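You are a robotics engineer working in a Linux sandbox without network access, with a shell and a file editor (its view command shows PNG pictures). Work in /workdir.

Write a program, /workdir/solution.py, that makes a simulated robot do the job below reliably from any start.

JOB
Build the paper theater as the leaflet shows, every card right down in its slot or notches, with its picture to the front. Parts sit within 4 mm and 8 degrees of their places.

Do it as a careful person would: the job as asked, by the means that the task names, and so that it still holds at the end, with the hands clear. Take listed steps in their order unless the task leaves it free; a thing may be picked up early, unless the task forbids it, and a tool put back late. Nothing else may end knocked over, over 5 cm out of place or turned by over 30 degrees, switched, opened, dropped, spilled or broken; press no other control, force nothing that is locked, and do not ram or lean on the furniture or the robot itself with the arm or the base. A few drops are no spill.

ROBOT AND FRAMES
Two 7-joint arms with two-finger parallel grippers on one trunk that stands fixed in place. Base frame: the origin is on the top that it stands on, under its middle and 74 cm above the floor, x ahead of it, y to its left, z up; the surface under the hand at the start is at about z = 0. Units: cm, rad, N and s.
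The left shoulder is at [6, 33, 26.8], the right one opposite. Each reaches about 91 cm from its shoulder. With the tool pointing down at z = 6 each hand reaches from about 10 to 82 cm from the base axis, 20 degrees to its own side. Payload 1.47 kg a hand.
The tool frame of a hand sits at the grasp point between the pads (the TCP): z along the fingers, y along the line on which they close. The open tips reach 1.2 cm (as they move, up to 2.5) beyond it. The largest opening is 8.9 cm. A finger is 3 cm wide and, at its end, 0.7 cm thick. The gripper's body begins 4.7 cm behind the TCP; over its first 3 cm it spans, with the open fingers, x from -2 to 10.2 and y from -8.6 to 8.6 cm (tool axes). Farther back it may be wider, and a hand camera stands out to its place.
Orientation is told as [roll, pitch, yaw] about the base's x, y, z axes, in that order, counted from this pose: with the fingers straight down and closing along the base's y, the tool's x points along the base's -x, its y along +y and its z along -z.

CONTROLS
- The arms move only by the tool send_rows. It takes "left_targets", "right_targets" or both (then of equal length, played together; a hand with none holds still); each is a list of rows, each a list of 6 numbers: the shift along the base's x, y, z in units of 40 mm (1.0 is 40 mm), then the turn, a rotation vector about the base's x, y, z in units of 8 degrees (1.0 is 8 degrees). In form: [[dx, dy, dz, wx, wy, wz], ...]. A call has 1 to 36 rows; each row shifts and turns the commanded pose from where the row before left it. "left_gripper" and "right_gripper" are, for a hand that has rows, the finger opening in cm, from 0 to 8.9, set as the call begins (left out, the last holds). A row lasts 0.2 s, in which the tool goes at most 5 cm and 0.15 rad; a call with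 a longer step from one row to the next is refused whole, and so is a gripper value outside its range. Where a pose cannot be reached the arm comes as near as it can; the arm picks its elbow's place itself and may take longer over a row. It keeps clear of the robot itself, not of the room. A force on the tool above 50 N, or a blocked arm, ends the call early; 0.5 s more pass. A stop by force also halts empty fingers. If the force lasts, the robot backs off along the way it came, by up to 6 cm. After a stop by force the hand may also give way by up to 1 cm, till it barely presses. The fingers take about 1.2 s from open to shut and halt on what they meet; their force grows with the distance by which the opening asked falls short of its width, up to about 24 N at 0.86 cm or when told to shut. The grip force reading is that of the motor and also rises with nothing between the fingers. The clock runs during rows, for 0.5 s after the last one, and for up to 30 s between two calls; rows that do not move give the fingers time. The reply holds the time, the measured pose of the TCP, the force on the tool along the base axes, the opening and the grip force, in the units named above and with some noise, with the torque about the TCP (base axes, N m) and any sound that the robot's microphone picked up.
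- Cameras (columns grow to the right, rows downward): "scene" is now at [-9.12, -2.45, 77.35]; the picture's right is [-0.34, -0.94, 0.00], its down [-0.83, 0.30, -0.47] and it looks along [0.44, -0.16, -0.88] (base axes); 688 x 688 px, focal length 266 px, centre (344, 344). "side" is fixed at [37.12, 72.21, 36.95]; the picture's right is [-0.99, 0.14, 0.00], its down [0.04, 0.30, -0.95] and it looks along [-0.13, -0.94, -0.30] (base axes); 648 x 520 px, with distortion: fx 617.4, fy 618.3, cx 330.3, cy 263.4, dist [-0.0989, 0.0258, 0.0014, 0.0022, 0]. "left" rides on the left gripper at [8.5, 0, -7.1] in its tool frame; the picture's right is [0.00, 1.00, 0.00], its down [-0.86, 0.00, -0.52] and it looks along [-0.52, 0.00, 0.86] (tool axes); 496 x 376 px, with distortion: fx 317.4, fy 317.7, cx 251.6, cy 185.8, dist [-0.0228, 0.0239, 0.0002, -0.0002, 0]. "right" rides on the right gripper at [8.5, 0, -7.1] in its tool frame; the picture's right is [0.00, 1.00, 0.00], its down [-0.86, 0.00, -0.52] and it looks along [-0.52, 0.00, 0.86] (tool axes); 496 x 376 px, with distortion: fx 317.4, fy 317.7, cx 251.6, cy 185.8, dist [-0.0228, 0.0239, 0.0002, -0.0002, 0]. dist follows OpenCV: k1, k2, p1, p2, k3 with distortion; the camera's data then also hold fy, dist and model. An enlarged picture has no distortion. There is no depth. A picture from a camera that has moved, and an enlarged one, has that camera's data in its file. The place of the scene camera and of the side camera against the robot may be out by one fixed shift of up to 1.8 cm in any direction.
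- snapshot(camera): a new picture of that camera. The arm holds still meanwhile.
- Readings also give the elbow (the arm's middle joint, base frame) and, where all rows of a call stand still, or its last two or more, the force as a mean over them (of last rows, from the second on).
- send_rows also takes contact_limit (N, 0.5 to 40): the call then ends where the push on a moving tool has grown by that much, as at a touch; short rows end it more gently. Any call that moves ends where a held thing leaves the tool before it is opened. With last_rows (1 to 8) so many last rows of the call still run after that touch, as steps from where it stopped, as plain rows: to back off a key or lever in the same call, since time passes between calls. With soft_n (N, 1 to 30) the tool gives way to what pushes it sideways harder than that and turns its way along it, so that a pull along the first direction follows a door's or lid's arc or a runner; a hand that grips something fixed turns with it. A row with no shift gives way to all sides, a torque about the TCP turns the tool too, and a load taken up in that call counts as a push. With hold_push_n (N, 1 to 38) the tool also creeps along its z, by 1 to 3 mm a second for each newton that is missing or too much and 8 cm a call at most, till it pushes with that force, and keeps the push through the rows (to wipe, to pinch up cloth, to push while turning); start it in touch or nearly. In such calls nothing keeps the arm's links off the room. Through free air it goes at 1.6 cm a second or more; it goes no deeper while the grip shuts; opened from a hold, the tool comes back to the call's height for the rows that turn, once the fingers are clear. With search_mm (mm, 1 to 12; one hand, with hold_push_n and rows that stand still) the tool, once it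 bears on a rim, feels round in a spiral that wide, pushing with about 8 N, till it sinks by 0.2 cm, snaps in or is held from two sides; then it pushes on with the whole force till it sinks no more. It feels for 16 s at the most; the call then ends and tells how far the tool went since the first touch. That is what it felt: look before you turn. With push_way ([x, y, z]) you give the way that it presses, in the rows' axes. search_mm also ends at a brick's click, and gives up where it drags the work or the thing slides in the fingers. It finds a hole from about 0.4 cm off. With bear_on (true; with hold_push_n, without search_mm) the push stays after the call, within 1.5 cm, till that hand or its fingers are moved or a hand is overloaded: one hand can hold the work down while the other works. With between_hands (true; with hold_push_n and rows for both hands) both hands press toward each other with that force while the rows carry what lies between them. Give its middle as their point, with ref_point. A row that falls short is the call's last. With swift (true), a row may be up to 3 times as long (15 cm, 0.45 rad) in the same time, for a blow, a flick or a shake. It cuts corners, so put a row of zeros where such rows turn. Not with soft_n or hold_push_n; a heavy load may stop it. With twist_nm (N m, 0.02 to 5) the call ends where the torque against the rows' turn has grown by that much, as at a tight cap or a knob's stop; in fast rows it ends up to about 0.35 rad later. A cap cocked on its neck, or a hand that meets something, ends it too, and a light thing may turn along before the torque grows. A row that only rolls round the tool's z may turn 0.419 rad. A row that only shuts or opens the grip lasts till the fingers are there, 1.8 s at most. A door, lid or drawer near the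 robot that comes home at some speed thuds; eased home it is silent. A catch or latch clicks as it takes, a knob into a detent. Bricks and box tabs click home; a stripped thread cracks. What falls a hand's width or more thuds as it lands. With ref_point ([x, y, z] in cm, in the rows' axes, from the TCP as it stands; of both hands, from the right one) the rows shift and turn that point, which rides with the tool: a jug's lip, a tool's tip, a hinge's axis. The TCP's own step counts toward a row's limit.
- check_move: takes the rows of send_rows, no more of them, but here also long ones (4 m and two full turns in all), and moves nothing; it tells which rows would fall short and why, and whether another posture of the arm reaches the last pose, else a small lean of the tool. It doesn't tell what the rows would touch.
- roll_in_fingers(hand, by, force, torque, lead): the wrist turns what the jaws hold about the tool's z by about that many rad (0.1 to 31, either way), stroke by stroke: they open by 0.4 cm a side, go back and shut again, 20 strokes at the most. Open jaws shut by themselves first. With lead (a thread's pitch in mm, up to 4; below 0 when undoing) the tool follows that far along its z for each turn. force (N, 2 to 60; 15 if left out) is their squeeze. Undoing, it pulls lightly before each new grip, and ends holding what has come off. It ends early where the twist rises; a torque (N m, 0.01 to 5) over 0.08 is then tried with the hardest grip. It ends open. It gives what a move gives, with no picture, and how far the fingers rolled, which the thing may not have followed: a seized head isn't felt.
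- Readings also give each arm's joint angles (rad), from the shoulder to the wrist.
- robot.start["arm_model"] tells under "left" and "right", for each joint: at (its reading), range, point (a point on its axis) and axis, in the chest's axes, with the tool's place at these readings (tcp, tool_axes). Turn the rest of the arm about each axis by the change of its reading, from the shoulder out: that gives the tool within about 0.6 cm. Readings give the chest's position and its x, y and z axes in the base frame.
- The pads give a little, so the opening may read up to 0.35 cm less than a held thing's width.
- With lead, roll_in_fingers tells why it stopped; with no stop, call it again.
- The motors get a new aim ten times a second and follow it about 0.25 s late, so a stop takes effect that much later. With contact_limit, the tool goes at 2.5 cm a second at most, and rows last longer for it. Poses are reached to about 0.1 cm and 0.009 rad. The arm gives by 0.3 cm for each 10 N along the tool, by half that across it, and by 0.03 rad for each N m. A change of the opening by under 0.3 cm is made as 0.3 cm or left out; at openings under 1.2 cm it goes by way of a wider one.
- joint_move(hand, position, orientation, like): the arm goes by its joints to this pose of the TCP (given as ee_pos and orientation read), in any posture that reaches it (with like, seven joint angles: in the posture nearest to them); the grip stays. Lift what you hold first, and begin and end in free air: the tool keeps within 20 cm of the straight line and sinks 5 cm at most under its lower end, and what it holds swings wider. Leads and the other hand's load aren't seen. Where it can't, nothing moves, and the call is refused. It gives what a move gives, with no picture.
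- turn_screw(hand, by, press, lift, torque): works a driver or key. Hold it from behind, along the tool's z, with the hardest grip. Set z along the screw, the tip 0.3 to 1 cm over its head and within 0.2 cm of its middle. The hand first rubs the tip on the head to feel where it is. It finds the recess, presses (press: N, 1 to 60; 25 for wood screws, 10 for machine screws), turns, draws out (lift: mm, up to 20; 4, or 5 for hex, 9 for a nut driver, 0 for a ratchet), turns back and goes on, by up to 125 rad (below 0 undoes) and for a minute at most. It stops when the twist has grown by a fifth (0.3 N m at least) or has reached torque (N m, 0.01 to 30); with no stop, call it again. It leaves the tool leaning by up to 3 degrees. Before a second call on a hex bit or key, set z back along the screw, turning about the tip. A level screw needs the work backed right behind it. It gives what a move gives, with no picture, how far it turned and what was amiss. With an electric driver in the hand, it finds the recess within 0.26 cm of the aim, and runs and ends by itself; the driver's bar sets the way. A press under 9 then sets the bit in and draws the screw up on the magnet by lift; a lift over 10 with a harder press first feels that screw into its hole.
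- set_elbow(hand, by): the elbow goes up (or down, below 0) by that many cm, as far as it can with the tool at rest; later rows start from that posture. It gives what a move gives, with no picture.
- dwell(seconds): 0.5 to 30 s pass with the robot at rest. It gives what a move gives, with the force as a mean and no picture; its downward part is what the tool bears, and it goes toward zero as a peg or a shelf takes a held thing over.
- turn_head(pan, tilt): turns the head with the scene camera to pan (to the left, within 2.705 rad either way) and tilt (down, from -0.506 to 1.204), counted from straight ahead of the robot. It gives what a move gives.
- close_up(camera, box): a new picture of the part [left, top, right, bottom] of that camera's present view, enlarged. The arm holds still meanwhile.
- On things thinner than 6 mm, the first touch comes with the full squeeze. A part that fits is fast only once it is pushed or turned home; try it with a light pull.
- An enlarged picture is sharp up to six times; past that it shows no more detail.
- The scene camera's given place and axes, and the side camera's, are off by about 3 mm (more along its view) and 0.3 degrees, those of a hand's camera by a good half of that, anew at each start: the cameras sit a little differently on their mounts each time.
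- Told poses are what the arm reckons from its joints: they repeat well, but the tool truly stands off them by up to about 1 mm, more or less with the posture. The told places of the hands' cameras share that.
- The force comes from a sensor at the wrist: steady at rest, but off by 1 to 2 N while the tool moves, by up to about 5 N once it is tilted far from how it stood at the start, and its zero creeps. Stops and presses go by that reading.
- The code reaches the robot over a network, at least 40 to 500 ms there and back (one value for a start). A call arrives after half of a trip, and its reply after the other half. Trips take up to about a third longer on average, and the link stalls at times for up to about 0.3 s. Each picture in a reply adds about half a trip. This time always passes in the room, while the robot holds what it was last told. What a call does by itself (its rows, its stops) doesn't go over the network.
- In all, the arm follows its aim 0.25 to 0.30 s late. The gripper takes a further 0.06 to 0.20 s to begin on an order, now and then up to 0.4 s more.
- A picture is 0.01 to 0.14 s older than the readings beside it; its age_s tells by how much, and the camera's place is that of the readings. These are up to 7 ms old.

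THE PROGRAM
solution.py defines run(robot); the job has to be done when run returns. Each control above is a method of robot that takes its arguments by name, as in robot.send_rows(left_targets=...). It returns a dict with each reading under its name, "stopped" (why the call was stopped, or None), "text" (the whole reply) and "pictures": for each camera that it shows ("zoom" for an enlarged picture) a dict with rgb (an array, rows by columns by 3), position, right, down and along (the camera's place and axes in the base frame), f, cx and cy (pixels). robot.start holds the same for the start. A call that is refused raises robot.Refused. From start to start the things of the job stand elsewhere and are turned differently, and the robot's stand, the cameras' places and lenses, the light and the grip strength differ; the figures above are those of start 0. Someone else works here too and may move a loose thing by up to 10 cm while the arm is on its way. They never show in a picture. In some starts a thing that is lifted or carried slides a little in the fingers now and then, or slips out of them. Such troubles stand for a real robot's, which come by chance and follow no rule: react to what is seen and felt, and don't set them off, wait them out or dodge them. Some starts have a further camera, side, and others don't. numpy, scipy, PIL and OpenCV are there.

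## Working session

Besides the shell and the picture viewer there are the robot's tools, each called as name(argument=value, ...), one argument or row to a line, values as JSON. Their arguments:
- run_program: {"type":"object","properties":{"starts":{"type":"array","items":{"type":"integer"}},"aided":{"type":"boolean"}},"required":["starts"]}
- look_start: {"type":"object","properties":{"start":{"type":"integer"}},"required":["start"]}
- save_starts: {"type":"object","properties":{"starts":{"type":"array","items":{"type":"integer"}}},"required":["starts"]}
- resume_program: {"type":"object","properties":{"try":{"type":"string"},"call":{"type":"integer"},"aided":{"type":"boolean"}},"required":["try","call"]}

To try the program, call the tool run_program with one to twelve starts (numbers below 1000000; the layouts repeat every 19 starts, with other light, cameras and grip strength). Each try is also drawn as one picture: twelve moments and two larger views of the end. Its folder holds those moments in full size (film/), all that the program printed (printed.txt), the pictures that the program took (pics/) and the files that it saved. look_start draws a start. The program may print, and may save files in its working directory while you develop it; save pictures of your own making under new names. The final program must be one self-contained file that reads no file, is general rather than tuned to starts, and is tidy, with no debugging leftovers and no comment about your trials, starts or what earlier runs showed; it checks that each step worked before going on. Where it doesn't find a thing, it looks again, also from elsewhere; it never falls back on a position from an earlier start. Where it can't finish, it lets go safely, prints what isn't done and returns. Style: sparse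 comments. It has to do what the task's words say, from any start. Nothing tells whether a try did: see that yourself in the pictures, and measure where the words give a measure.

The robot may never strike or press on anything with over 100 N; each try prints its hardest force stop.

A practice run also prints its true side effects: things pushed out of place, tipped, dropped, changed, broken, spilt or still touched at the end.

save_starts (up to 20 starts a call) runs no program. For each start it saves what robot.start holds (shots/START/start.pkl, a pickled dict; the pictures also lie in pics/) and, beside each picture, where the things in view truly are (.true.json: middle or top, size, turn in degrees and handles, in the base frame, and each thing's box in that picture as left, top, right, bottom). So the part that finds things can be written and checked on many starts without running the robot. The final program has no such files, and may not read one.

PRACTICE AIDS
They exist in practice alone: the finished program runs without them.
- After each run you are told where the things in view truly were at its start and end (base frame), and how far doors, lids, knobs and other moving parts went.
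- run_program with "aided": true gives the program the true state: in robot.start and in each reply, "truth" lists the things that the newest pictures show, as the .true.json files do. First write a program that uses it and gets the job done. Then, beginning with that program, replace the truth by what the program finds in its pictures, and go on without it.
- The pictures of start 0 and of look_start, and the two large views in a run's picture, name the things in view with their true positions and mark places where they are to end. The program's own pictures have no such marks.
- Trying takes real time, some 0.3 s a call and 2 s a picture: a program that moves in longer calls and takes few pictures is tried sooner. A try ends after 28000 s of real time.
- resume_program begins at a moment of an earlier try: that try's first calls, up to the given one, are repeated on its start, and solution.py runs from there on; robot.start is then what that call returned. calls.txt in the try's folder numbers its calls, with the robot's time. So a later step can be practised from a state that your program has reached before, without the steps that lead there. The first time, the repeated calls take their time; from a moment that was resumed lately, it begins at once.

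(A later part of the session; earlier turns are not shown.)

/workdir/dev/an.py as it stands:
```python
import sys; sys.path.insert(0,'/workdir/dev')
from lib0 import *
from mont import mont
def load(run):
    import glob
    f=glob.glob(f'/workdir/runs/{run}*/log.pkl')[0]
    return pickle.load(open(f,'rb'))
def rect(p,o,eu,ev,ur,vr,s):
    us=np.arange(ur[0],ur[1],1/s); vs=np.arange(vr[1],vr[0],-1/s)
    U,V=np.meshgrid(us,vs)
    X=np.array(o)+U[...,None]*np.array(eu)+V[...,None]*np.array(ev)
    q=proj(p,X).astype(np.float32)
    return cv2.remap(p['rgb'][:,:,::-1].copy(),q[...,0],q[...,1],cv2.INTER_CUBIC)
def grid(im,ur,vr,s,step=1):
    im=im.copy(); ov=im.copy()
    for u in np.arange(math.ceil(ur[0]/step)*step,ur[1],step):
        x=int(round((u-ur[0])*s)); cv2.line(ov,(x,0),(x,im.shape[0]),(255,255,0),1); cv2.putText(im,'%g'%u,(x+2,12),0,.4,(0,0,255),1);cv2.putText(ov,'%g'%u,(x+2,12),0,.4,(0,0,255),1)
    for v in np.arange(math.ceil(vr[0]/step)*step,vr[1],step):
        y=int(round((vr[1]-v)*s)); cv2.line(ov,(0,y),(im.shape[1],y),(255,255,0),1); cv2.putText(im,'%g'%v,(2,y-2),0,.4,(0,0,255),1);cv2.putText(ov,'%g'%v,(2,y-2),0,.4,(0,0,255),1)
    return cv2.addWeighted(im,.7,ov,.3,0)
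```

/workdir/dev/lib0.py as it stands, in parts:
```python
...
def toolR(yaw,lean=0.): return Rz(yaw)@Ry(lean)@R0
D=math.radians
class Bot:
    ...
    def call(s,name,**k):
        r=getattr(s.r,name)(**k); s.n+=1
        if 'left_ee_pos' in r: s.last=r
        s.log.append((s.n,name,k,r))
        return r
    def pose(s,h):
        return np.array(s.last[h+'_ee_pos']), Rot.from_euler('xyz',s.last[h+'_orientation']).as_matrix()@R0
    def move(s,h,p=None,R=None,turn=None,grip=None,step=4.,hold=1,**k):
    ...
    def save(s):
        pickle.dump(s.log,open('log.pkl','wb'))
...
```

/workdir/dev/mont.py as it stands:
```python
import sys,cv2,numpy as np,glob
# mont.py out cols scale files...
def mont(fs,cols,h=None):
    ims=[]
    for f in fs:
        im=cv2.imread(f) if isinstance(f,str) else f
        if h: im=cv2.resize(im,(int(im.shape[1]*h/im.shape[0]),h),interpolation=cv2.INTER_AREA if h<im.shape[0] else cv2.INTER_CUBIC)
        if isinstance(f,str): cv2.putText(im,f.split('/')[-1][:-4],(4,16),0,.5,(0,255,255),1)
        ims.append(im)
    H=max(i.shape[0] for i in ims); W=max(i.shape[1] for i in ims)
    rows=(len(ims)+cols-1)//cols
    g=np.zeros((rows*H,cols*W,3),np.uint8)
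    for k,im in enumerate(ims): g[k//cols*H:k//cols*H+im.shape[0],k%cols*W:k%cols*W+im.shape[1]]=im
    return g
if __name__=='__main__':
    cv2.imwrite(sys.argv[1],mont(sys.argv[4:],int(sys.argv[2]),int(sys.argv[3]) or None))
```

View /workdir/pics/m.png

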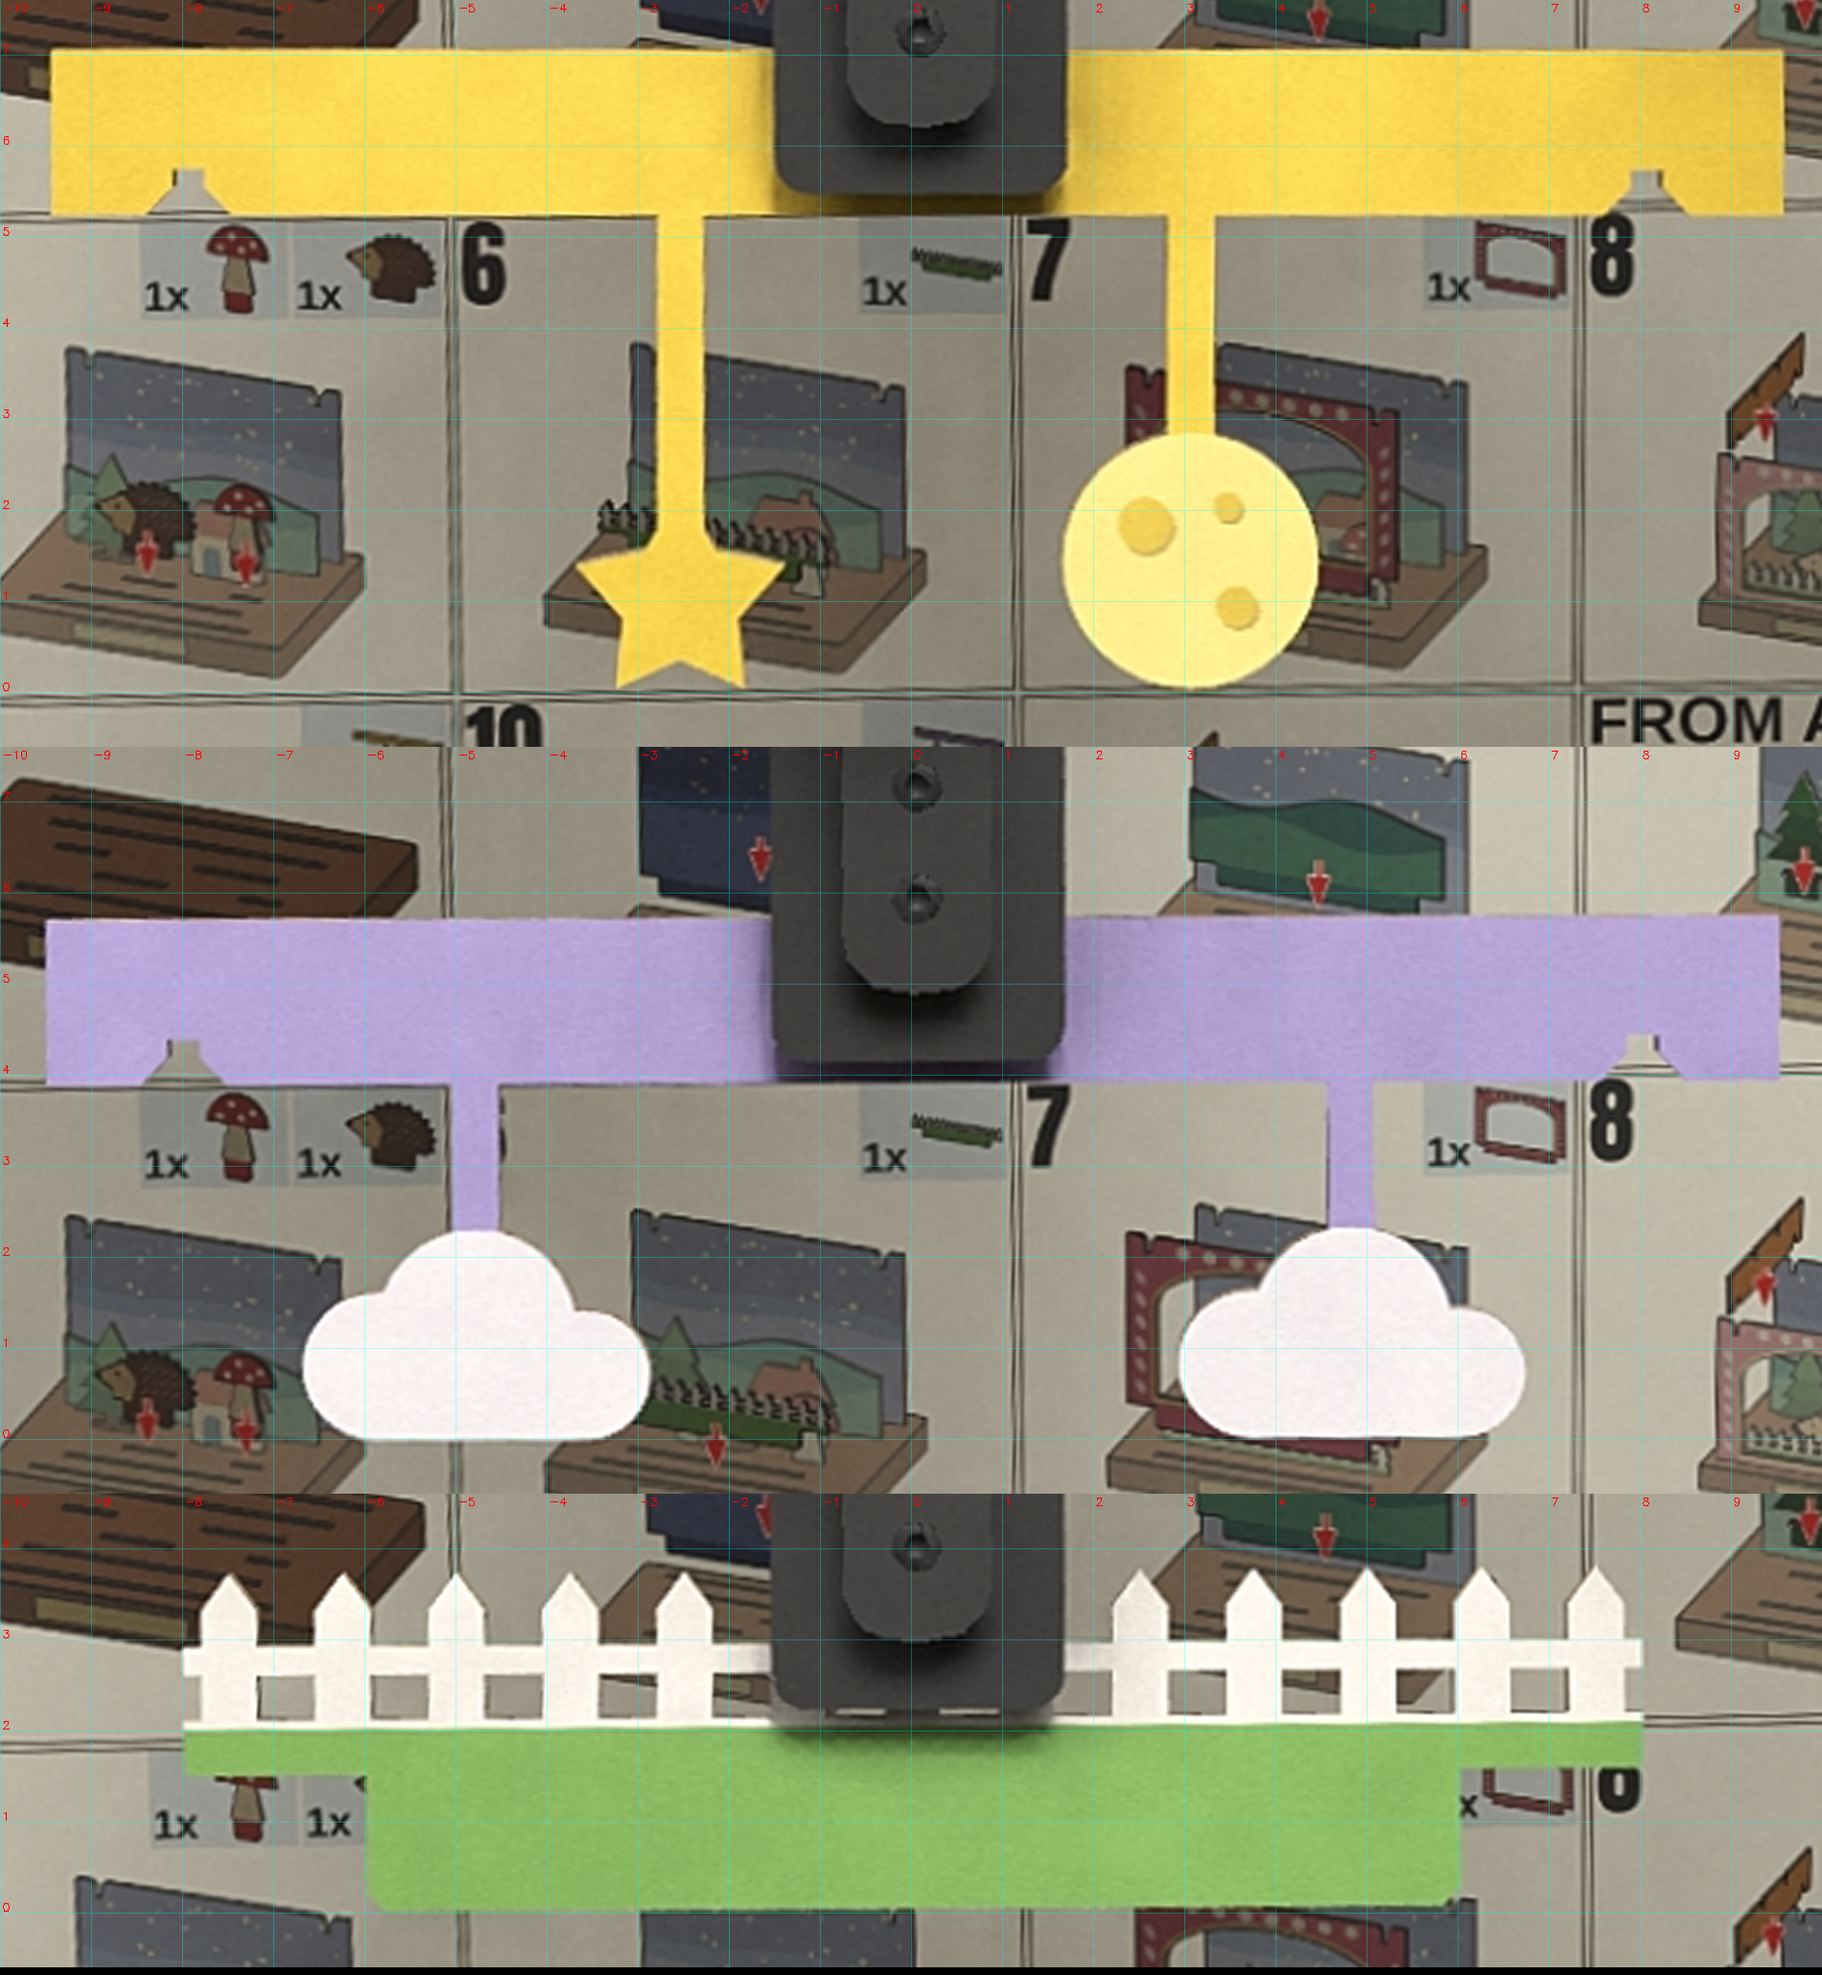

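View /workdir/pics/m2.png

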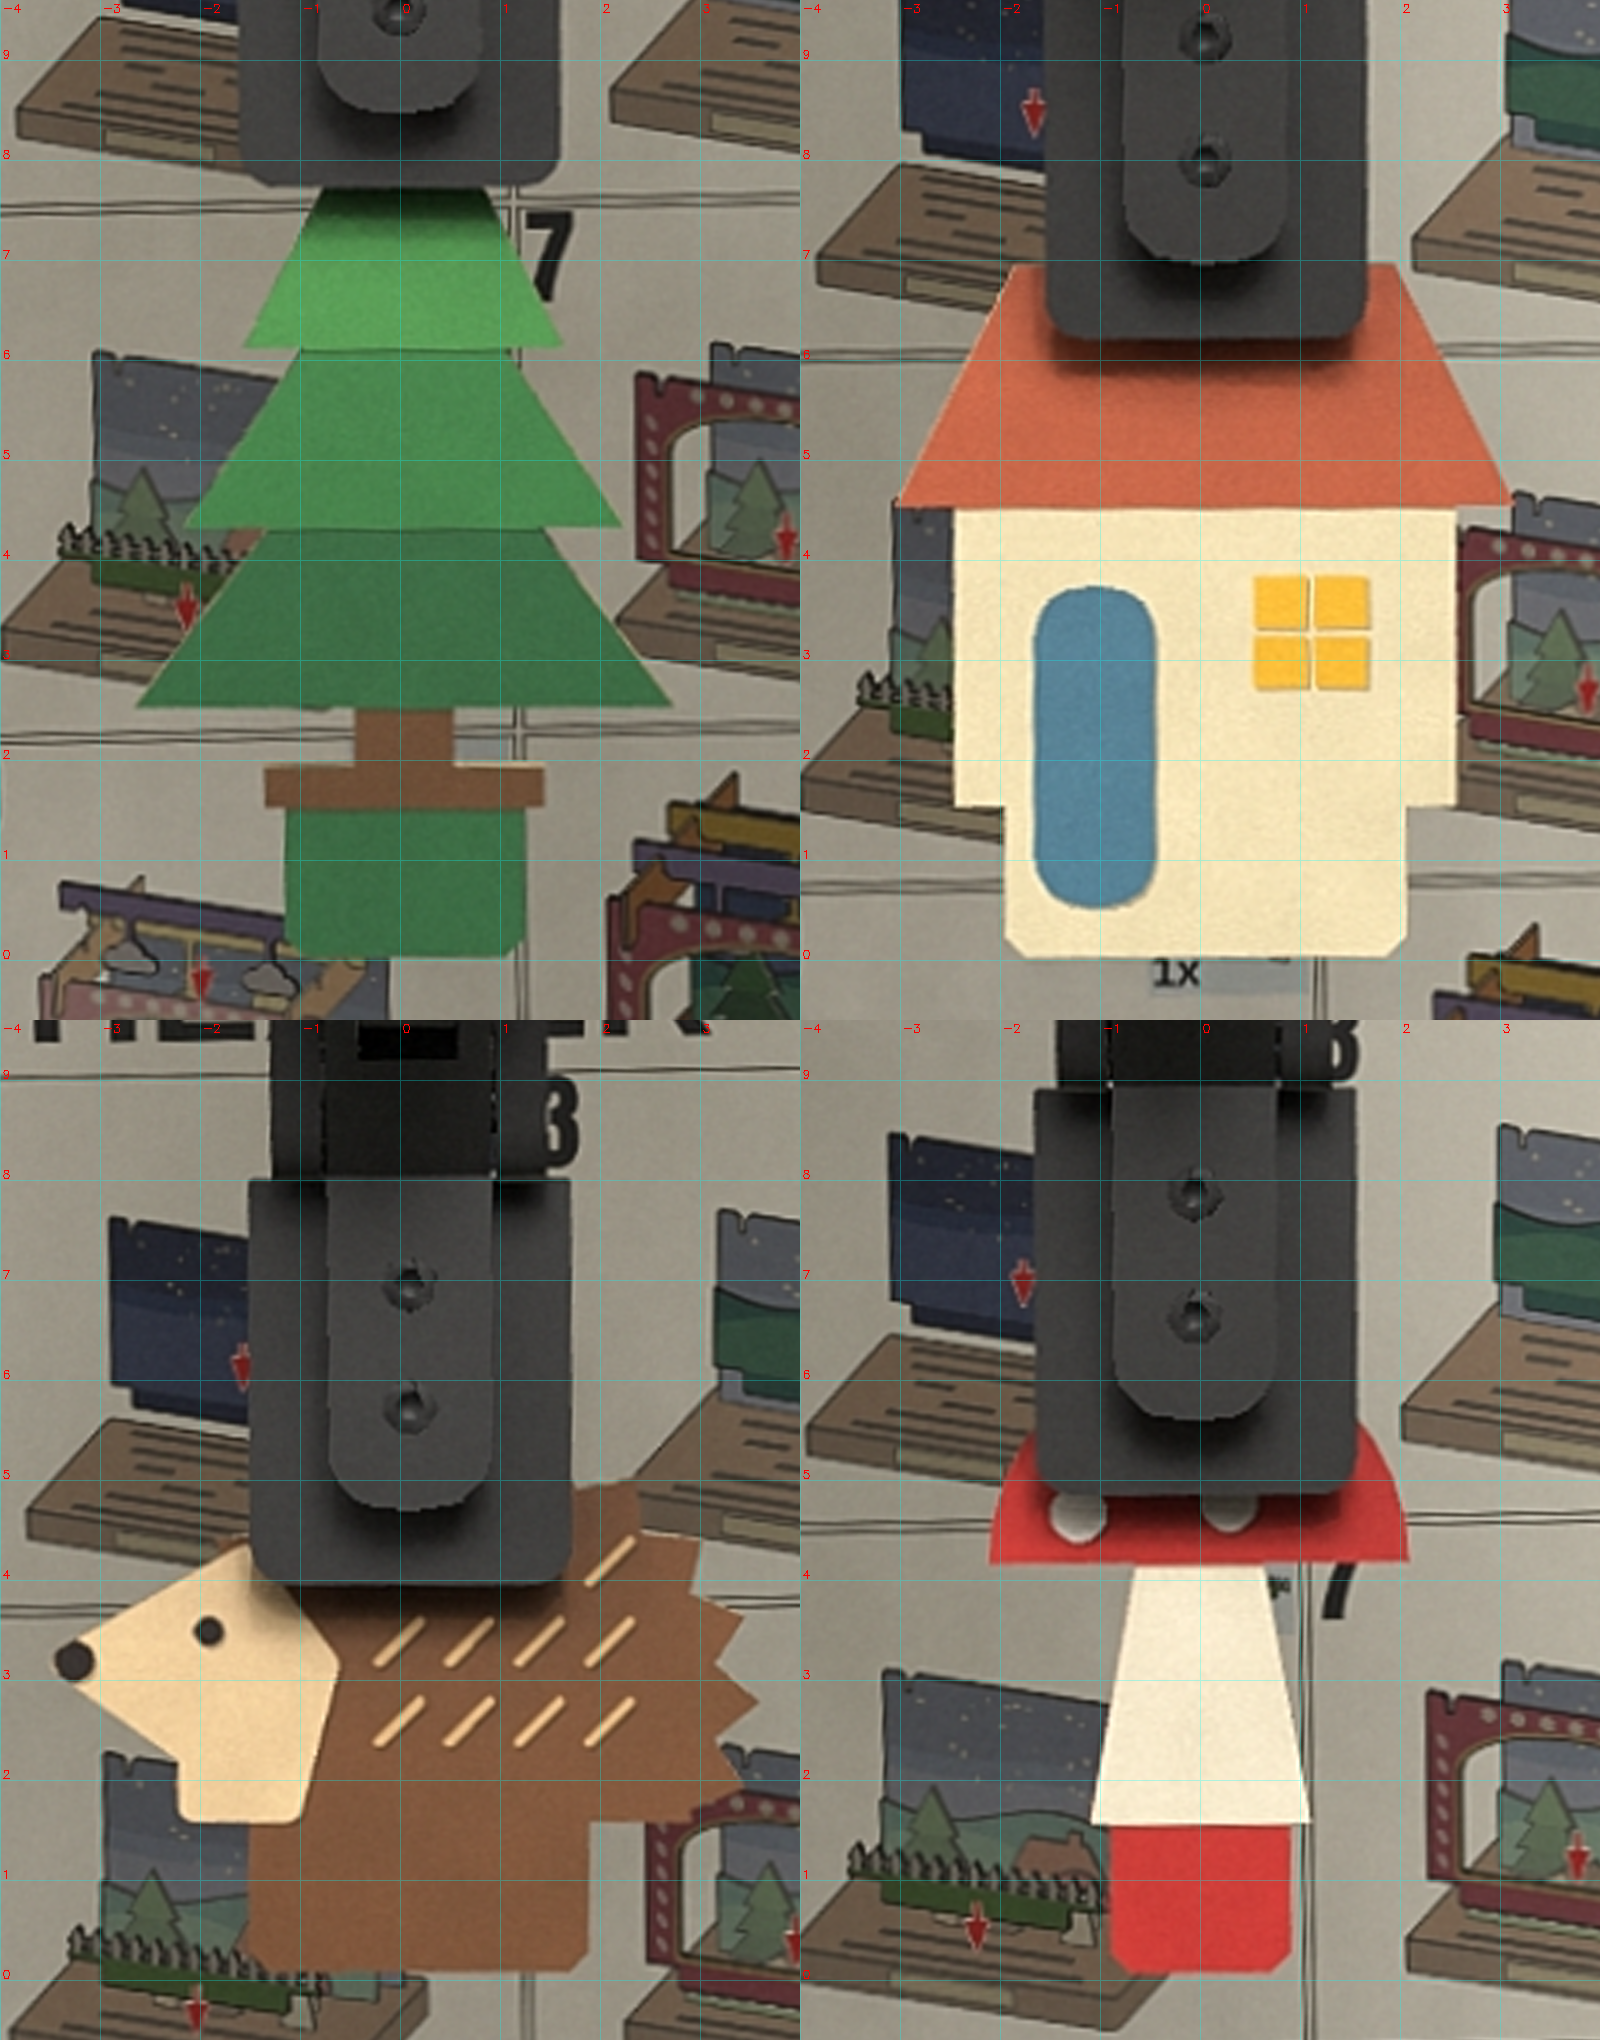

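```bash
cd /workdir; cat > dev/p3.py <<'EOF'
def run(robot):
    b=Bot(robot)
    try: go(b,robot)
    finally: b.save()
def go(b,robot):
    h='right'
    r=b.call('snapshot',camera='scene')
    print([t for t in r['truth'] if 'sky' in t['name']])
    a=D(-96); u=np.array([np.cos(a),np.sin(a),0]); v=np.array([-np.sin(a),np.cos(a),0])
    c=np.array([36,-1.4,0])+6*v
    R=toolR(a)
    b.move(h,c-1.5*v+[0,0,22],R,grip=0.0,hold=8)
    for y in (0.0,1.3,1.8,2.2,2.6,3.0,3.6,4.4,5.0):
        p=c-y*v
        b.move(h,p+[0,0,19],R,hold=1)
        r=b.move(h,p+[0,0,8],R,step=0.3,contact_limit=2.5)
        q,_=b.pose(h); print('PROFILE y',round((c-q)@v,2),'tip below top',round(14.7-(q[2]-2.45),2))
        b.move(h,p+[0,0,19],R,hold=0)
    r=b.call('snapshot',camera='scene')
    print([t for t in r['truth'] if 'sky' in t['name'] or 'base' in t['name']])
    b.move(h,[30,-5,20],R,hold=3)
    p0,R0_=b.pose(h); cum=np.zeros(3)
    for d in [(0.03,0,0)]*6+[(-0.05,0,0)]*4+[(0,0.05,0)]*4+[(0,0,-0.2)]*6+[(0,0,0)]*2:
        r=b.call('send_rows',right_targets=[[d[0]/4,d[1]/4,d[2]/4,0,0,0]]); cum+=d
        p,Rm=b.pose(h); print('small',d,np.round(p-p0-cum,2),np.round(Rot.from_matrix(Rm@R.T).as_rotvec(),4),r['right_ft_force'],r['t'])
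    p,_=b.pose(h)
    for tgt in ([18.1,-26.7,5],[17,-36,5],[19,33.4,5],[14,0,5]):
        d1=(np.array([tgt[0],tgt[1],25])-p)/4
        r=b.call('check_move',right_targets=[list(map(float,d1))+[0,0,0],[0,0,-5,0,0,0]])
        print({k:v for k,v in r.items() if k not in('truth',)})
    r=b.call('check_move',right_targets=[[0,0,0,0,0,-12],[0,0,0,0,0,-12],[0,0,0,0,0,-12]])
    print({k:v for k,v in r.items() if k not in('truth',)})
EOF
cat dev/lib0.py dev/p3.py > solution.py
```

```text
(no output)
```

resume_program(
  try="004_start11",
  call=33,
  aided=true,
)

```text
start 11: the program ran to its end; ended at 148 s after 59 calls; force stops 0; side effects: none; picture: runs/005_start11/film.png
truly, at the start (base frame, cm): theater base middle [36.0, -1.4, 1.1], turned -96.0 degrees; night sky card middle [47.0, -31.3, 7.5], turned -98.0 degrees; hill card middle [44.5, 25.1, 4.3], turned -74.0 degrees; pine tree card middle [38.9, -35.4, 5.2], turned -98.0 degrees; cottage card middle [38.7, 19.3, 4.4], turned -74.0 degrees; hedgehog card middle [40.2, -26.0, 3.2], turned -98.0 degrees; toadstool card middle [36.2, 27.9, 3.6], turned -74.0 degrees; fence card middle [32.4, -29.3, 2.4], turned -98.0 degrees; stage arch middle [48.2, 26.2, 7.5], turned -74.0 degrees; notched rail middle [34.1, 22.1, 2.2], turned -74.0 degrees; notched rail middle [36.0, -29.8, 2.2], turned -98.0 degrees; moon hanger middle [43.1, -30.8, 4.0], turned -98.0 degrees; cloud hanger middle [41.1, 24.1, 3.3], turned -74.0 degrees; leaflet middle [64.6, -1.6, 13.3], turned -89.0 degrees; card holder middle [39.6, -30.3, 0.9], turned -98.0 degrees; card holder middle [41.1, 24.1, 0.9], turned -74.0 degrees
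truly, at the end (base frame, cm): theater base middle [36.0, -1.4, 1.1], turned -96.0 degrees; night sky card middle [42.2, -2.0, 7.7], turned -96.0 degrees; hill card middle [44.5, 25.1, 4.3], turned -74.0 degrees; pine tree card middle [38.9, -35.4, 5.2], turned -98.0 degrees; cottage card middle [38.7, 19.3, 4.4], turned -74.0 degrees; hedgehog card middle [40.2, -26.0, 3.2], turned -98.0 degrees; toadstool card middle [36.2, 27.9, 3.6], turned -74.0 degrees; fence card middle [32.5, -29.3, 2.4], turned -98.0 degrees; stage arch middle [48.2, 26.2, 7.5], turned -74.0 degrees; notched rail middle [34.1, 22.1, 2.2], turned -74.0 degrees; notched rail middle [36.0, -29.8, 2.2], turned -98.0 degrees; moon hanger middle [43.2, -30.8, 4.0], turned -98.0 degrees; cloud hanger middle [41.1, 24.1, 3.3], turned -74.0 degrees; mini mister middle [38.3, 43.5, 4.1], turned -90.0 degrees; black dauber middle [45.3, 43.5, 3.9], turned -105.0 degrees; stamp scrubber middle [31.3, 43.5, 3.1], turned -60.0 degrees
 140.0
small (0, 0, -0.2) [0.04 0.02 0.02] [-0.0017  0.0032  0.0055] [0.1, -0.4, 0.2] 141.0
small (0, 0, -0.2) [0.03 0.02 0.01] [-0.0017  0.0032  0.0055] [0.3, -0.3, 0.2] 142.0
small (0, 0, -0.2) [ 0.01  0.02 -0.  ] [-0.0017  0.0032  0.0055] [0.2, -0.4, 0.2] 143.0
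small (0, 0, -0.2) [ 0.01 -0.01 -0.02] [-0.0017  0.0032  0.0055] [0.3, -0.3, 0.6] 144.0
small (0, 0, -0.2) [ 0.06  0.03 -0.02] [-0.0017  0.0032  0.0055] [0.3, 0.2, 0.6] 145.0
small (0, 0, 0) [0.06 0.03 0.  ] [-0.0018  0.0022  0.0055] [0.3, 0.0, 0.5] 146.1
small (0, 0, 0) [0.06 0.03 0.  ] [-0.0018  0.0022  0.0055] [0.5, 0.2, 0.5] 147.0
{'stopped': None, 'text': 'right hand would fall short: row 2 (row 2: joint 2, 4 at its end (1 is at the shoulder); short by 5.2 cm and 0.0 rad; another posture of the arm reaches the last pose)', 'right hand would fall short': 'row 2 (row 2: joint 2, 4 at its end (1 is at the shoulder); short by 5.2 cm and 0.0 rad; another posture of the arm reaches the last pose)', 'pictures': {}}
{'stopped': None, 'text': "right hand would fall short: row 1, 2 (row 1: the arm would meet the robot's body; short by 1.1 cm and 0.0 rad; no clear posture reaches the last pose from here; it does with the tool turned by [0.052, 0.524, 0.0] rad about the base axes)", 'right hand would fall short': "row 1, 2 (row 1: the arm would meet the robot's body; short by 1.1 cm and 0.0 rad; no clear posture reaches the last pose from here; it does with the tool turned by [0.052, 0.524, 0.0] rad about the base axes)", 'pictures': {}}
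{'stopped': None, 'text': 'right hand would fall short: row 2 (row 2: the arm would meet the other arm; short by 0.8 cm and 0.0 rad; no clear posture reaches the last pose from here; it does with the tool turned by [0.209, 0.157, 0.0] rad about the base axes)', 'right hand would fall short': 'row 2 (row 2: the arm would meet the other arm; short by 0.8 cm and 0.0 rad; no clear posture reaches the last pose from here; it does with the tool turned by [0.209, 0.157, 0.0] rad about the base axes)', 'pictures': {}}
{'stopped': None, 'text': 'every row is in reach', 'every row is in reach': '', 'pictures': {}}
{'stopped': None, 'text': "right hand would fall short: row 3 (row 3: the arm would meet the robot's body; short by 0.0 cm and 0.541 rad; another posture of the arm reaches the last pose)", 'right hand would fall short': "row 3 (row 3: the arm would meet the robot's body; short by 0.0 cm and 0.541 rad; another posture of the arm reaches the last pose)", 'pictures': {}}
```

```bash
cd /workdir; grep -E "PROFILE|small|sky|stopped s" runs/005_start11/printed.txt | cut -c1-330 | sed 's/stopped stopped in.*/ (stop)/'; python3 -c "
import sys; sys.path.insert(0,'dev')
from an import *
L=load('005')
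for n,name,a,r in L:
    if r.get('stopped'): print(n,r['text'][:700]); print([k for k in r]); break
"
```

```text
[{'name': 'night sky card', 'centre': [42.0, -2.0, 7.7], 'size': [19.0, 0.3, 14.0], 'yaw': -96.0, 'tilt': 0, 'foot_top_z': [0.7, 14.7]}]
 (stop)
PROFILE y -0.08 tip below top 0.0
 (stop)
PROFILE y 1.2 tip below top 4.16
 (stop)
PROFILE y 1.75 tip below top 4.73
 (stop)
PROFILE y 2.15 tip below top 5.15
 (stop)
PROFILE y 2.51 tip below top 5.52
 (stop)
PROFILE y 2.92 tip below top 5.62
 (stop)
PROFILE y 3.59 tip below top 5.76
 (stop)
PROFILE y 4.35 tip below top 5.92
PROFILE y 4.96 tip below top 9.26
[{'name': 'theater base', 'centre': [36.0, -1.4, 1.1], 'size': [21.0, 15.2, 2.2], 'yaw': -96.0, 'tilt': 0, 'foot_top_z': [0.0, 2.2]}, {'name': 'night sky card', 'centre': [42.2, -2.0, 7.7], 'size': [19.0, 0.3, 14.0], 'yaw': -96.0, 'tilt': 2, 'foot_top_z': [0.7, 14.7]}]
small (0.03, 0, 0) [-0.02  0.01  0.  ] [-0.0018  0.0022  0.0055] [0.5, 0.0, 0.3] 126.3
small (0.03, 0, 0) [-0.05  0.01  0.  ] [-0.0018  0.0022  0.0055] [0.6, -0.3, 0.2] 127.3
small (0.03, 0, 0) [-0.08  0.01  0.  ] [-0.0018  0.0022  0.0055] [0.4, -0.5, 0.5] 128.2
small (0.03, 0, 0) [ 0.01 -0.02  0.01] [-0.0018  0.0022  0.0055] [0.3, -0.2, 0.2] 129.2
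small (0.03, 0, 0) [-0.04 -0.02  0.01] [-0.0018  0.0022  0.0055] [0.2, -0.4, 0.2] 130.2
small (0.03, 0, 0) [-0.07 -0.02  0.01] [-0.0018  0.0022  0.0055] [0.6, -0.2, 0.3] 131.2
small (-0.05, 0, 0) [-0.02 -0.02  0.01] [-0.0018  0.0022  0.0055] [0.5, -0.2, 0.5] 132.2
small (-0.05, 0, 0) [ 0.04 -0.02  0.01] [-0.0018  0.0022  0.0055] [0.5, -0.2, 0.3] 133.2
small (-0.05, 0, 0) [-0.03 -0.01 -0.02] [-0.0018  0.0022  0.0055] [0.3, -0.1, 0.4] 134.1
small (-0.05, 0, 0) [ 0.03 -0.01 -0.02] [-0.0018  0.0022  0.0055] [0.2, -0.1, 0.3] 135.1
small (0, 0.05, 0) [0.03 0.07 0.01] [-0.0018  0.0022  0.0055] [-0.1, -0.5, 0.3] 136.2
small (0, 0.05, 0) [0.03 0.02 0.  ] [-0.0018  0.0022  0.0055] [0.2, -0.1, 0.1] 137.1
small (0, 0.05, 0) [ 0.03  0.07 -0.02] [-0.0018  0.0022  0.0055] [0.3, -0.3, 0.5] 138.1
small (0, 0.05, 0) [ 0.03  0.   -0.03] [-0.0018  0.0022  0.0055] [0.6, -0.5, 0.4] 139.1
small (0, 0, -0.2) [-0.05  0.03 -0.07] [-0.0017  0.0032  0.0055] [0.4, -0.3, 0.6] 140.0
small (0, 0, -0.2) [0.04 0.02 0.02] [-0.0017  0.0032  0.0055] [0.1, -0.4, 0.2] 141.0
small (0, 0, -0.2) [0.03 0.02 0.01] [-0.0017  0.0032  0.0055] [0.3, -0.3, 0.2] 142.0
small (0, 0, -0.2) [ 0.01  0.02 -0.  ] [-0.0017  0.0032  0.0055] [0.2, -0.4, 0.2] 143.0
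small (0, 0, -0.2) [ 0.01 -0.01 -0.02] [-0.0017  0.0032  0.0055] [0.3, -0.3, 0.6] 144.0
small (0, 0, -0.2) [ 0.06  0.03 -0.02] [-0.0017  0.0032  0.0055] [0.3, 0.2, 0.6] 145.0
small (0, 0, 0) [0.06 0.03 0.  ] [-0.0018  0.0022  0.0055] [0.3, 0.0, 0.5] 146.1
small (0, 0, 0) [0.06 0.03 0.  ] [-0.0018  0.0022  0.0055] [0.5, 0.2, 0.5] 147.0
4 t: 52.6
left_ee_pos: [37.97, 40.02, 32.05]
left_orientation: [0.003, 0.002, 1.569]
left_ft_force: [0.0, -0.1, 0.2]
left_ft_torque: [0.01, 0.0, 0.0]
left_opening: 8.88
left_grasp_force: 0.1
left_joint angles: [0.466, -0.609, -0.504, 2.244, -0.279, 1.454, -1.499]
left_elbow: [-4.51, 41.1, 53.51]
right_ee_pos: [42.05, -1.99, 17.15]
right_orientation: [0.0, 0.0, -1.675]
right_ft_force: [0.2, -0.3, 0.8]
right_ft_torque: [0.03, 0.06, 0.02]
right_opening: 0.0
right_grasp_force: 22.1
right_joint angles: [0.723, 0.082, -0.012, 2.114, 0.002, 0.948, -0.756]
right_elbow: [11.79, -28.01, 55.59]
right joints allow a turn about the tool's z of: [3.84, -2.269]
chest position: [-0.02, -0.01, 26.8]
chest axes
['stopped', 'text', 't', 'left_ee_pos', 'left_orientation', 'left_ft_force', 'left_ft_torque', 'left_opening', 'left_grasp_force', 'left_joint angles', 'left_elbow', 'right_ee_pos', 'right_orientation', 'right_ft_force', 'right_ft_torque', 'right_opening', 'right_grasp_force', 'right_joint angles', 'right_elbow', "right joints allow a turn about the tool's z of", 'chest position', 'chest axes', 'head pan, tilt', 'stopped in row 8 (right hand)', 'truth', 'pictures']
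```

```bash
cd /workdir; cat > dev/slots.py <<'EOF'
import sys; sys.path.insert(0,'dev')
from an import *
L=load('003')
a=D(24); u=np.array([np.cos(a),np.sin(a),0]); v=np.array([-np.sin(a),np.cos(a),0])
s=100
def stitch(ps,o,u,v,ur,vr):
    acc=0;w=0
    for p in ps:
        im=rect(p,o,u,v,ur,vr,s).astype(float); q=dict(p); q['rgb']=np.full_like(p['rgb'],255); m=rect(q,o,u,v,ur,vr,s)[...,:1]>=254
        acc=acc+im*m; w=w+m
    return acc/np.maximum(w,1)
def edges(prof,x0,sg,thr):
    g=np.gradient(cv2.GaussianBlur(prof[None],(0,0),1.0)[0]); out=[]
    for i in range(1,len(g)-1):
        if abs(g[i])>thr and abs(g[i])>=abs(g[i-1]) and abs(g[i])>abs(g[i+1]): out.append('%.2f%s'%(x0+sg*i/s,'+' if g[i]>0 else '-'))
    return ' '.join(out)
im=stitch([L[k][3]['pictures']['zoom'] for k in (11,12,13,14)],[23.9,-5.4,2.2],u,v,(-11.5,11.5),(-8.5,8.5))
r=im[...,2]
for uu in (-5,-2,3,5.6):
    i=int((uu+11.5)*s); print('u',uu,edges(r[:,i-20:i+20].mean(1),8.5,-1,1.5))
for vv in (6,3.6,1.2,-1.2,-3.6,-6):
    i=int((8.5-vv-0.08)*s); print('v',vv,edges(r[i-8:i+8].mean(0),-11.5,1,1.5))
L=load('004')
a=D(-74); u=np.array([np.cos(a),np.sin(a),0]); v=np.array([-np.sin(a),np.cos(a),0])
im2=stitch([L[k][3]['pictures']['zoom'] for k in (4,5,6,7)],[41.1,24.1,1.8],u,v,(-11.5,11.5),(-10,10))
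r=im2[...,2]
for uu in (-9.2,9.2):
    i=int((uu+11.5)*s); print('u',uu,edges(r[:,i-15:i+15].mean(1),10,-1,1.5))
for vv in (-3.6,-7.2):
    i=int((10-vv)*s); print('v',vv,edges(r[i-8:i+8].mean(0),-11.5,1,1.5))
cv2.imwrite('pics/m.png',cv2.resize(np.hstack([im[:900,:900],im2[-900:,-900:]]).astype(np.uint8),None,fx=.7,fy=.7))
EOF
python3 dev/slots.py
```

```text
u -5 7.54- 7.47+ 6.26- 6.12- 5.86+ 5.78- 5.71+ 3.89- 3.76- 3.69- 3.61+ 3.42- 3.34+ 1.57+ 1.52- 1.40- 1.34+ 0.96+ -1.20+ -3.23- -3.33+ -3.49- -3.66+ -3.79+ -5.61- -5.68+ -5.75- -6.02+ -6.16+ -7.38- -7.44+ -7.50-
u -2 7.54- 7.48+ 6.26- 6.12- 5.86+ 5.79- 5.71+ 3.89- 3.75- 3.61+ 3.42- 3.34+ 1.55+ 1.52- -0.86- -0.96+ -1.23- -1.31+ -1.42+ -3.24- -3.33+ -3.49- -3.67+ -3.81+ -5.61- -5.75- -6.02+ -6.18+ -7.39- -7.45+ -7.51-
u 3 7.47+ 6.26- 6.12- 5.86+ 5.79- 5.71+ 3.89- 3.76- 3.60+ 3.33+ 1.58+ 1.52- 1.40- 1.32+ 1.07+ 0.95+ -1.19+ -3.24- -3.35- -3.49- -3.67+ -3.81+ -5.61- -5.74- -6.04+ -6.19+ -7.40-
u 5.6 7.59+ 7.54- 7.48+ 6.27- 6.12- 5.86+ 5.71+ 3.90- 3.76- 3.60+ 3.44+ 3.33+ 1.52- 1.39- 0.94+ -0.86- -0.98- -1.24- -1.31+ -1.44+ -3.24- -3.35- -3.50- -3.67+ -3.81+ -5.62- -5.73- -6.04+ -6.19+ -7.40- -7.50-
v 6 -10.34+ -10.26- -10.20+ -8.00- -7.84- -3.18+ 8.03+ 8.18+ 10.39- 10.46+ 10.50-
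v 3.6 -10.26- -10.21+ -7.01- -6.85- -3.18+ 7.04+ 7.19+ 10.39- 10.46+ 10.51-
v 1.2 -10.33+ -10.27- -10.21+ -5.83- -5.75+ -5.68- -5.37+ -5.25+ -5.22+ -3.18+ -3.11+ 1.30- 1.41- 1.49+ 1.59+ 2.87+ 2.90- 5.21- 5.46+ 5.60+ 10.39- 10.50-
v -1.2 -10.34+ -10.27- -10.21+ -3.18+ -3.15- -2.96- -2.83- -2.70- -2.59+ -2.48+ -2.44+ -2.41+ 0.60- 0.65+ 0.75+ 2.87+ 2.90- 4.57- 4.66- 6.25- 6.55+ 6.69+ 10.39- 10.51-
v -3.6 -10.34+ -10.27- -10.21+ -6.02- -5.88- -3.19+ 5.77- 6.04+ 6.20+ 10.39- 10.50-
v -6 -10.34+ -10.27- -10.21+ -7.51- -7.44+ -7.36- 7.53+ 7.69+ 10.39- 10.50-
u -9.2 7.52+ 7.31- 7.24+ 7.09- 7.04+ 6.96- 6.88+ 6.78+ 4.00- 3.76+ 3.37- 3.27+ 3.16+ 2.72+ 2.69- 0.22+ 0.16- 0.03+ -0.34- -0.46+ -2.89+ -3.39+ -3.46- -3.51+ -3.57- -3.79+ -3.87- -3.94+ -4.00- -4.07+ -7.07- -7.12+ -7.17- -7.25+ -7.54+ -7.62- -7.69+ -8.90- -8.92- -8.97-
u 9.2 9.42+ 9.35+ 9.28+ 9.26+ 9.19+ 8.09+ 7.85- 7.80+ 7.65+ 7.50- 7.48- 7.14- 7.03- 6.92+ 6.82+ 6.76- 4.03- 3.86+ 3.61+ 3.54- 3.38- 3.32+ 3.27- 3.21+ 2.83+ 2.80- 0.20- 0.10- 0.06+ -0.29- -0.42+ -2.78+ -3.41- -3.47+ -3.53- -3.76+ -3.90+ -3.98- -4.03+ -7.03- -7.13- -7.22+ -7.50+ -7.57- -7.66+ -8.85- -8.93-
v -3.6 -11.29+ -11.25- -10.69+ -10.63+ -10.13- -9.97- -9.76- -9.60- -8.74+ -6.36- -4.27+ -4.17+ -4.12- -0.88+ 1.34+ 1.76- 1.83+ 6.29+ 6.44- 9.28+ 9.63+ 9.68- 9.79+ 9.85- 10.29- 10.35- 11.24-
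v -7.2 -11.26+ -11.23- -10.68+ -10.13- -10.03+ -9.96- -9.77- -9.58- -8.81+ -7.89- 7.31+ 7.39- 9.27+ 9.64+ 9.81+ 10.30- 10.36- 11.23+ 11.26-
```

View /workdir/pics/m.png

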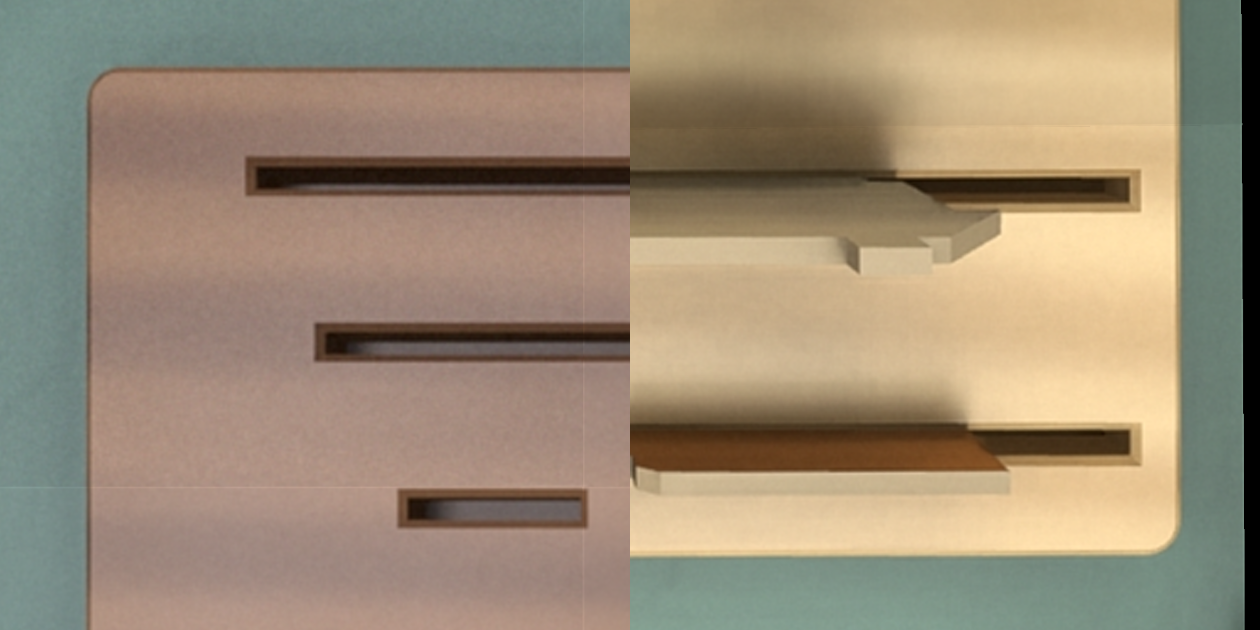

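```bash
cd /workdir; python3 - <<'EOF'
import sys; sys.path.insert(0,'dev')
from an import *
ims=[]
for s in (4,15,13,3):
    d=pickle.load(open(f'shots/{s}/start.pkl','rb')); p=d['pictures']['side']; print(s,p['position'],p['along'])
    ims.append(p['rgb'][:,:,::-1].copy())
cv2.imwrite('pics/m.png',mont(ims,2))
for s in range(19):
    d=pickle.load(open(f'shots/{s}/start.pkl','rb')); print(s,d['left_joint angles'],d['right_joint angles'],d['left_orientation'],d['right_orientation'])
EOF
```

```text
4 [13.01 96.32 35.76] [ 0.1407 -0.9572 -0.2529]
15 [   7.84 -117.58   41.97] [ 0.2034  0.9296 -0.3073]
13 [ 29.9  -66.74  53.83] [ 0.063   0.8625 -0.5022]
3 [23.93 91.06 52.12] [-0.0611 -0.8943 -0.4432]
0 [0.679, -0.304, -0.264, 2.168, -0.082, 1.269, -2.69] [1.382, -0.579, -0.864, 2.262, -0.447, 1.307, -2.41] [0.0, 0.0, 0.0] [0.0, 0.0, 0.002]
1 [-0.524, -0.342, 0.19, 2.238, 0.066, 1.241, 2.775] [0.637, -0.138, 0.08, 1.958, 0.01, 1.321, -2.429] [0.002, -0.002, 0.0] [-0.002, 0.0, 0.002]
2 [1.145, -0.74, -0.737, 2.18, -0.469, 1.559, -2.58] [0.419, 0.072, 0.229, 1.634, -0.017, 1.436, -2.494] [0.002, 0.0, 0.0] [0.0, 0.0, 0.0]
3 [-0.607, -0.326, 0.161, 2.244, 0.054, 1.22, 2.667] [0.681, 0.265, 0.096, 1.597, -0.026, 1.279, -2.36] [0.0, 0.0, 0.0] [0.0, 0.0, 0.0]
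4 [-1.25, -0.361, 0.794, 2.229, 0.276, 1.185, 2.548] [0.59, 0.227, 0.171, 1.463, -0.038, 1.457, -2.381] [0.0, 0.0, 0.0] [0.0, 0.0, 0.0]
5 [-1.306, -0.305, 0.958, 2.166, 0.271, 1.168, 2.663] [0.747, -0.229, -0.077, 2.105, -0.017, 1.264, -2.463] [0.0, -0.002, 0.0] [0.0, 0.0, 0.002]
6 [0.77, -0.298, -0.126, 2.079, -0.037, 1.36, -2.484] [1.412, -0.51, -0.902, 2.272, -0.421, 1.229, -2.419] [0.0, 0.0, 0.0] [0.0, -0.003, 0.002]
7 [-0.565, -0.459, 0.339, 2.15, 0.148, 1.431, 2.859] [0.661, -0.129, 0.061, 1.888, 0.007, 1.382, -2.423] [0.0, 0.002, -0.002] [0.0, 0.0, 0.0]
8 [1.408, -0.806, -0.77, 2.147, -0.527, 1.628, -2.358] [0.445, -0.077, 0.075, 2.053, 0.007, 1.164, -2.623] [0.0, 0.0, 0.0] [0.0, 0.0, 0.0]
9 [-1.18, -0.464, 0.737, 1.995, 0.305, 1.504, 2.621] [0.456, 0.136, 0.244, 1.578, -0.033, 1.431, -2.44] [0.0, 0.0, 0.0] [0.0, 0.0, 0.0]
10 [0.976, -0.819, -0.562, 2.274, -0.4, 1.6, -2.585] [0.646, -0.152, 0.063, 1.951, 0.01, 1.34, -2.435] [0.0, 0.0, 0.002] [0.0, 0.0, 0.0]
11 [1.033, -0.606, -0.398, 2.178, -0.223, 1.532, -2.433] [0.831, -0.147, -0.333, 2.114, -0.052, 1.166, -2.62] [0.0, 0.0, 0.0] [0.0, 0.0, 0.0]
12 [0.754, -0.632, -0.6, 2.32, -0.346, 1.377, -2.822] [0.466, 0.063, 0.161, 1.887, -0.01, 1.194, -2.513] [0.0, 0.0, 0.002] [0.0, 0.0, 0.002]
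13 [-0.838, -0.529, 0.34, 2.271, 0.171, 1.377, 2.567] [0.621, 0.246, 0.141, 1.676, -0.037, 1.223, -2.37] [0.002, 0.0, 0.0] [0.0, 0.0, 0.0]
14 [-0.724, -0.628, 0.473, 2.342, 0.276, 1.382, 2.756] [0.091, 0.232, 0.517, 1.653, -0.119, 1.288, -2.513] [0.0, 0.0, 0.0] [0.0, 0.0, 0.0]
15 [0.442, 0.197, 0.307, 1.618, -0.059, 1.337, -2.381] [-1.513, -0.265, -0.031, 1.997, -0.009, 1.41, 1.599] [0.0, 0.003, 0.004] [0.002, -0.001, 0.0]
16 [1.229, -0.62, -0.77, 2.32, -0.429, 1.319, -2.466] [0.508, -0.087, 0.016, 2.0, 0.002, 1.227, -2.62] [0.0, 0.0, 0.002] [0.0, 0.0, 0.002]
17 [-1.038, -0.454, 0.496, 2.129, 0.211, 1.421, 2.524] [0.436, 0.106, 0.237, 1.597, -0.026, 1.443, -2.466] [0.002, 0.0, 0.0] [-0.002, 0.0, 0.0]
18 [0.668, -0.353, -0.271, 2.149, -0.096, 1.335, -2.705] [1.37, -0.609, -0.791, 2.128, -0.421, 1.477, -2.423] [0.0, 0.0, 0.0] [0.0, 0.0, 0.0]
```

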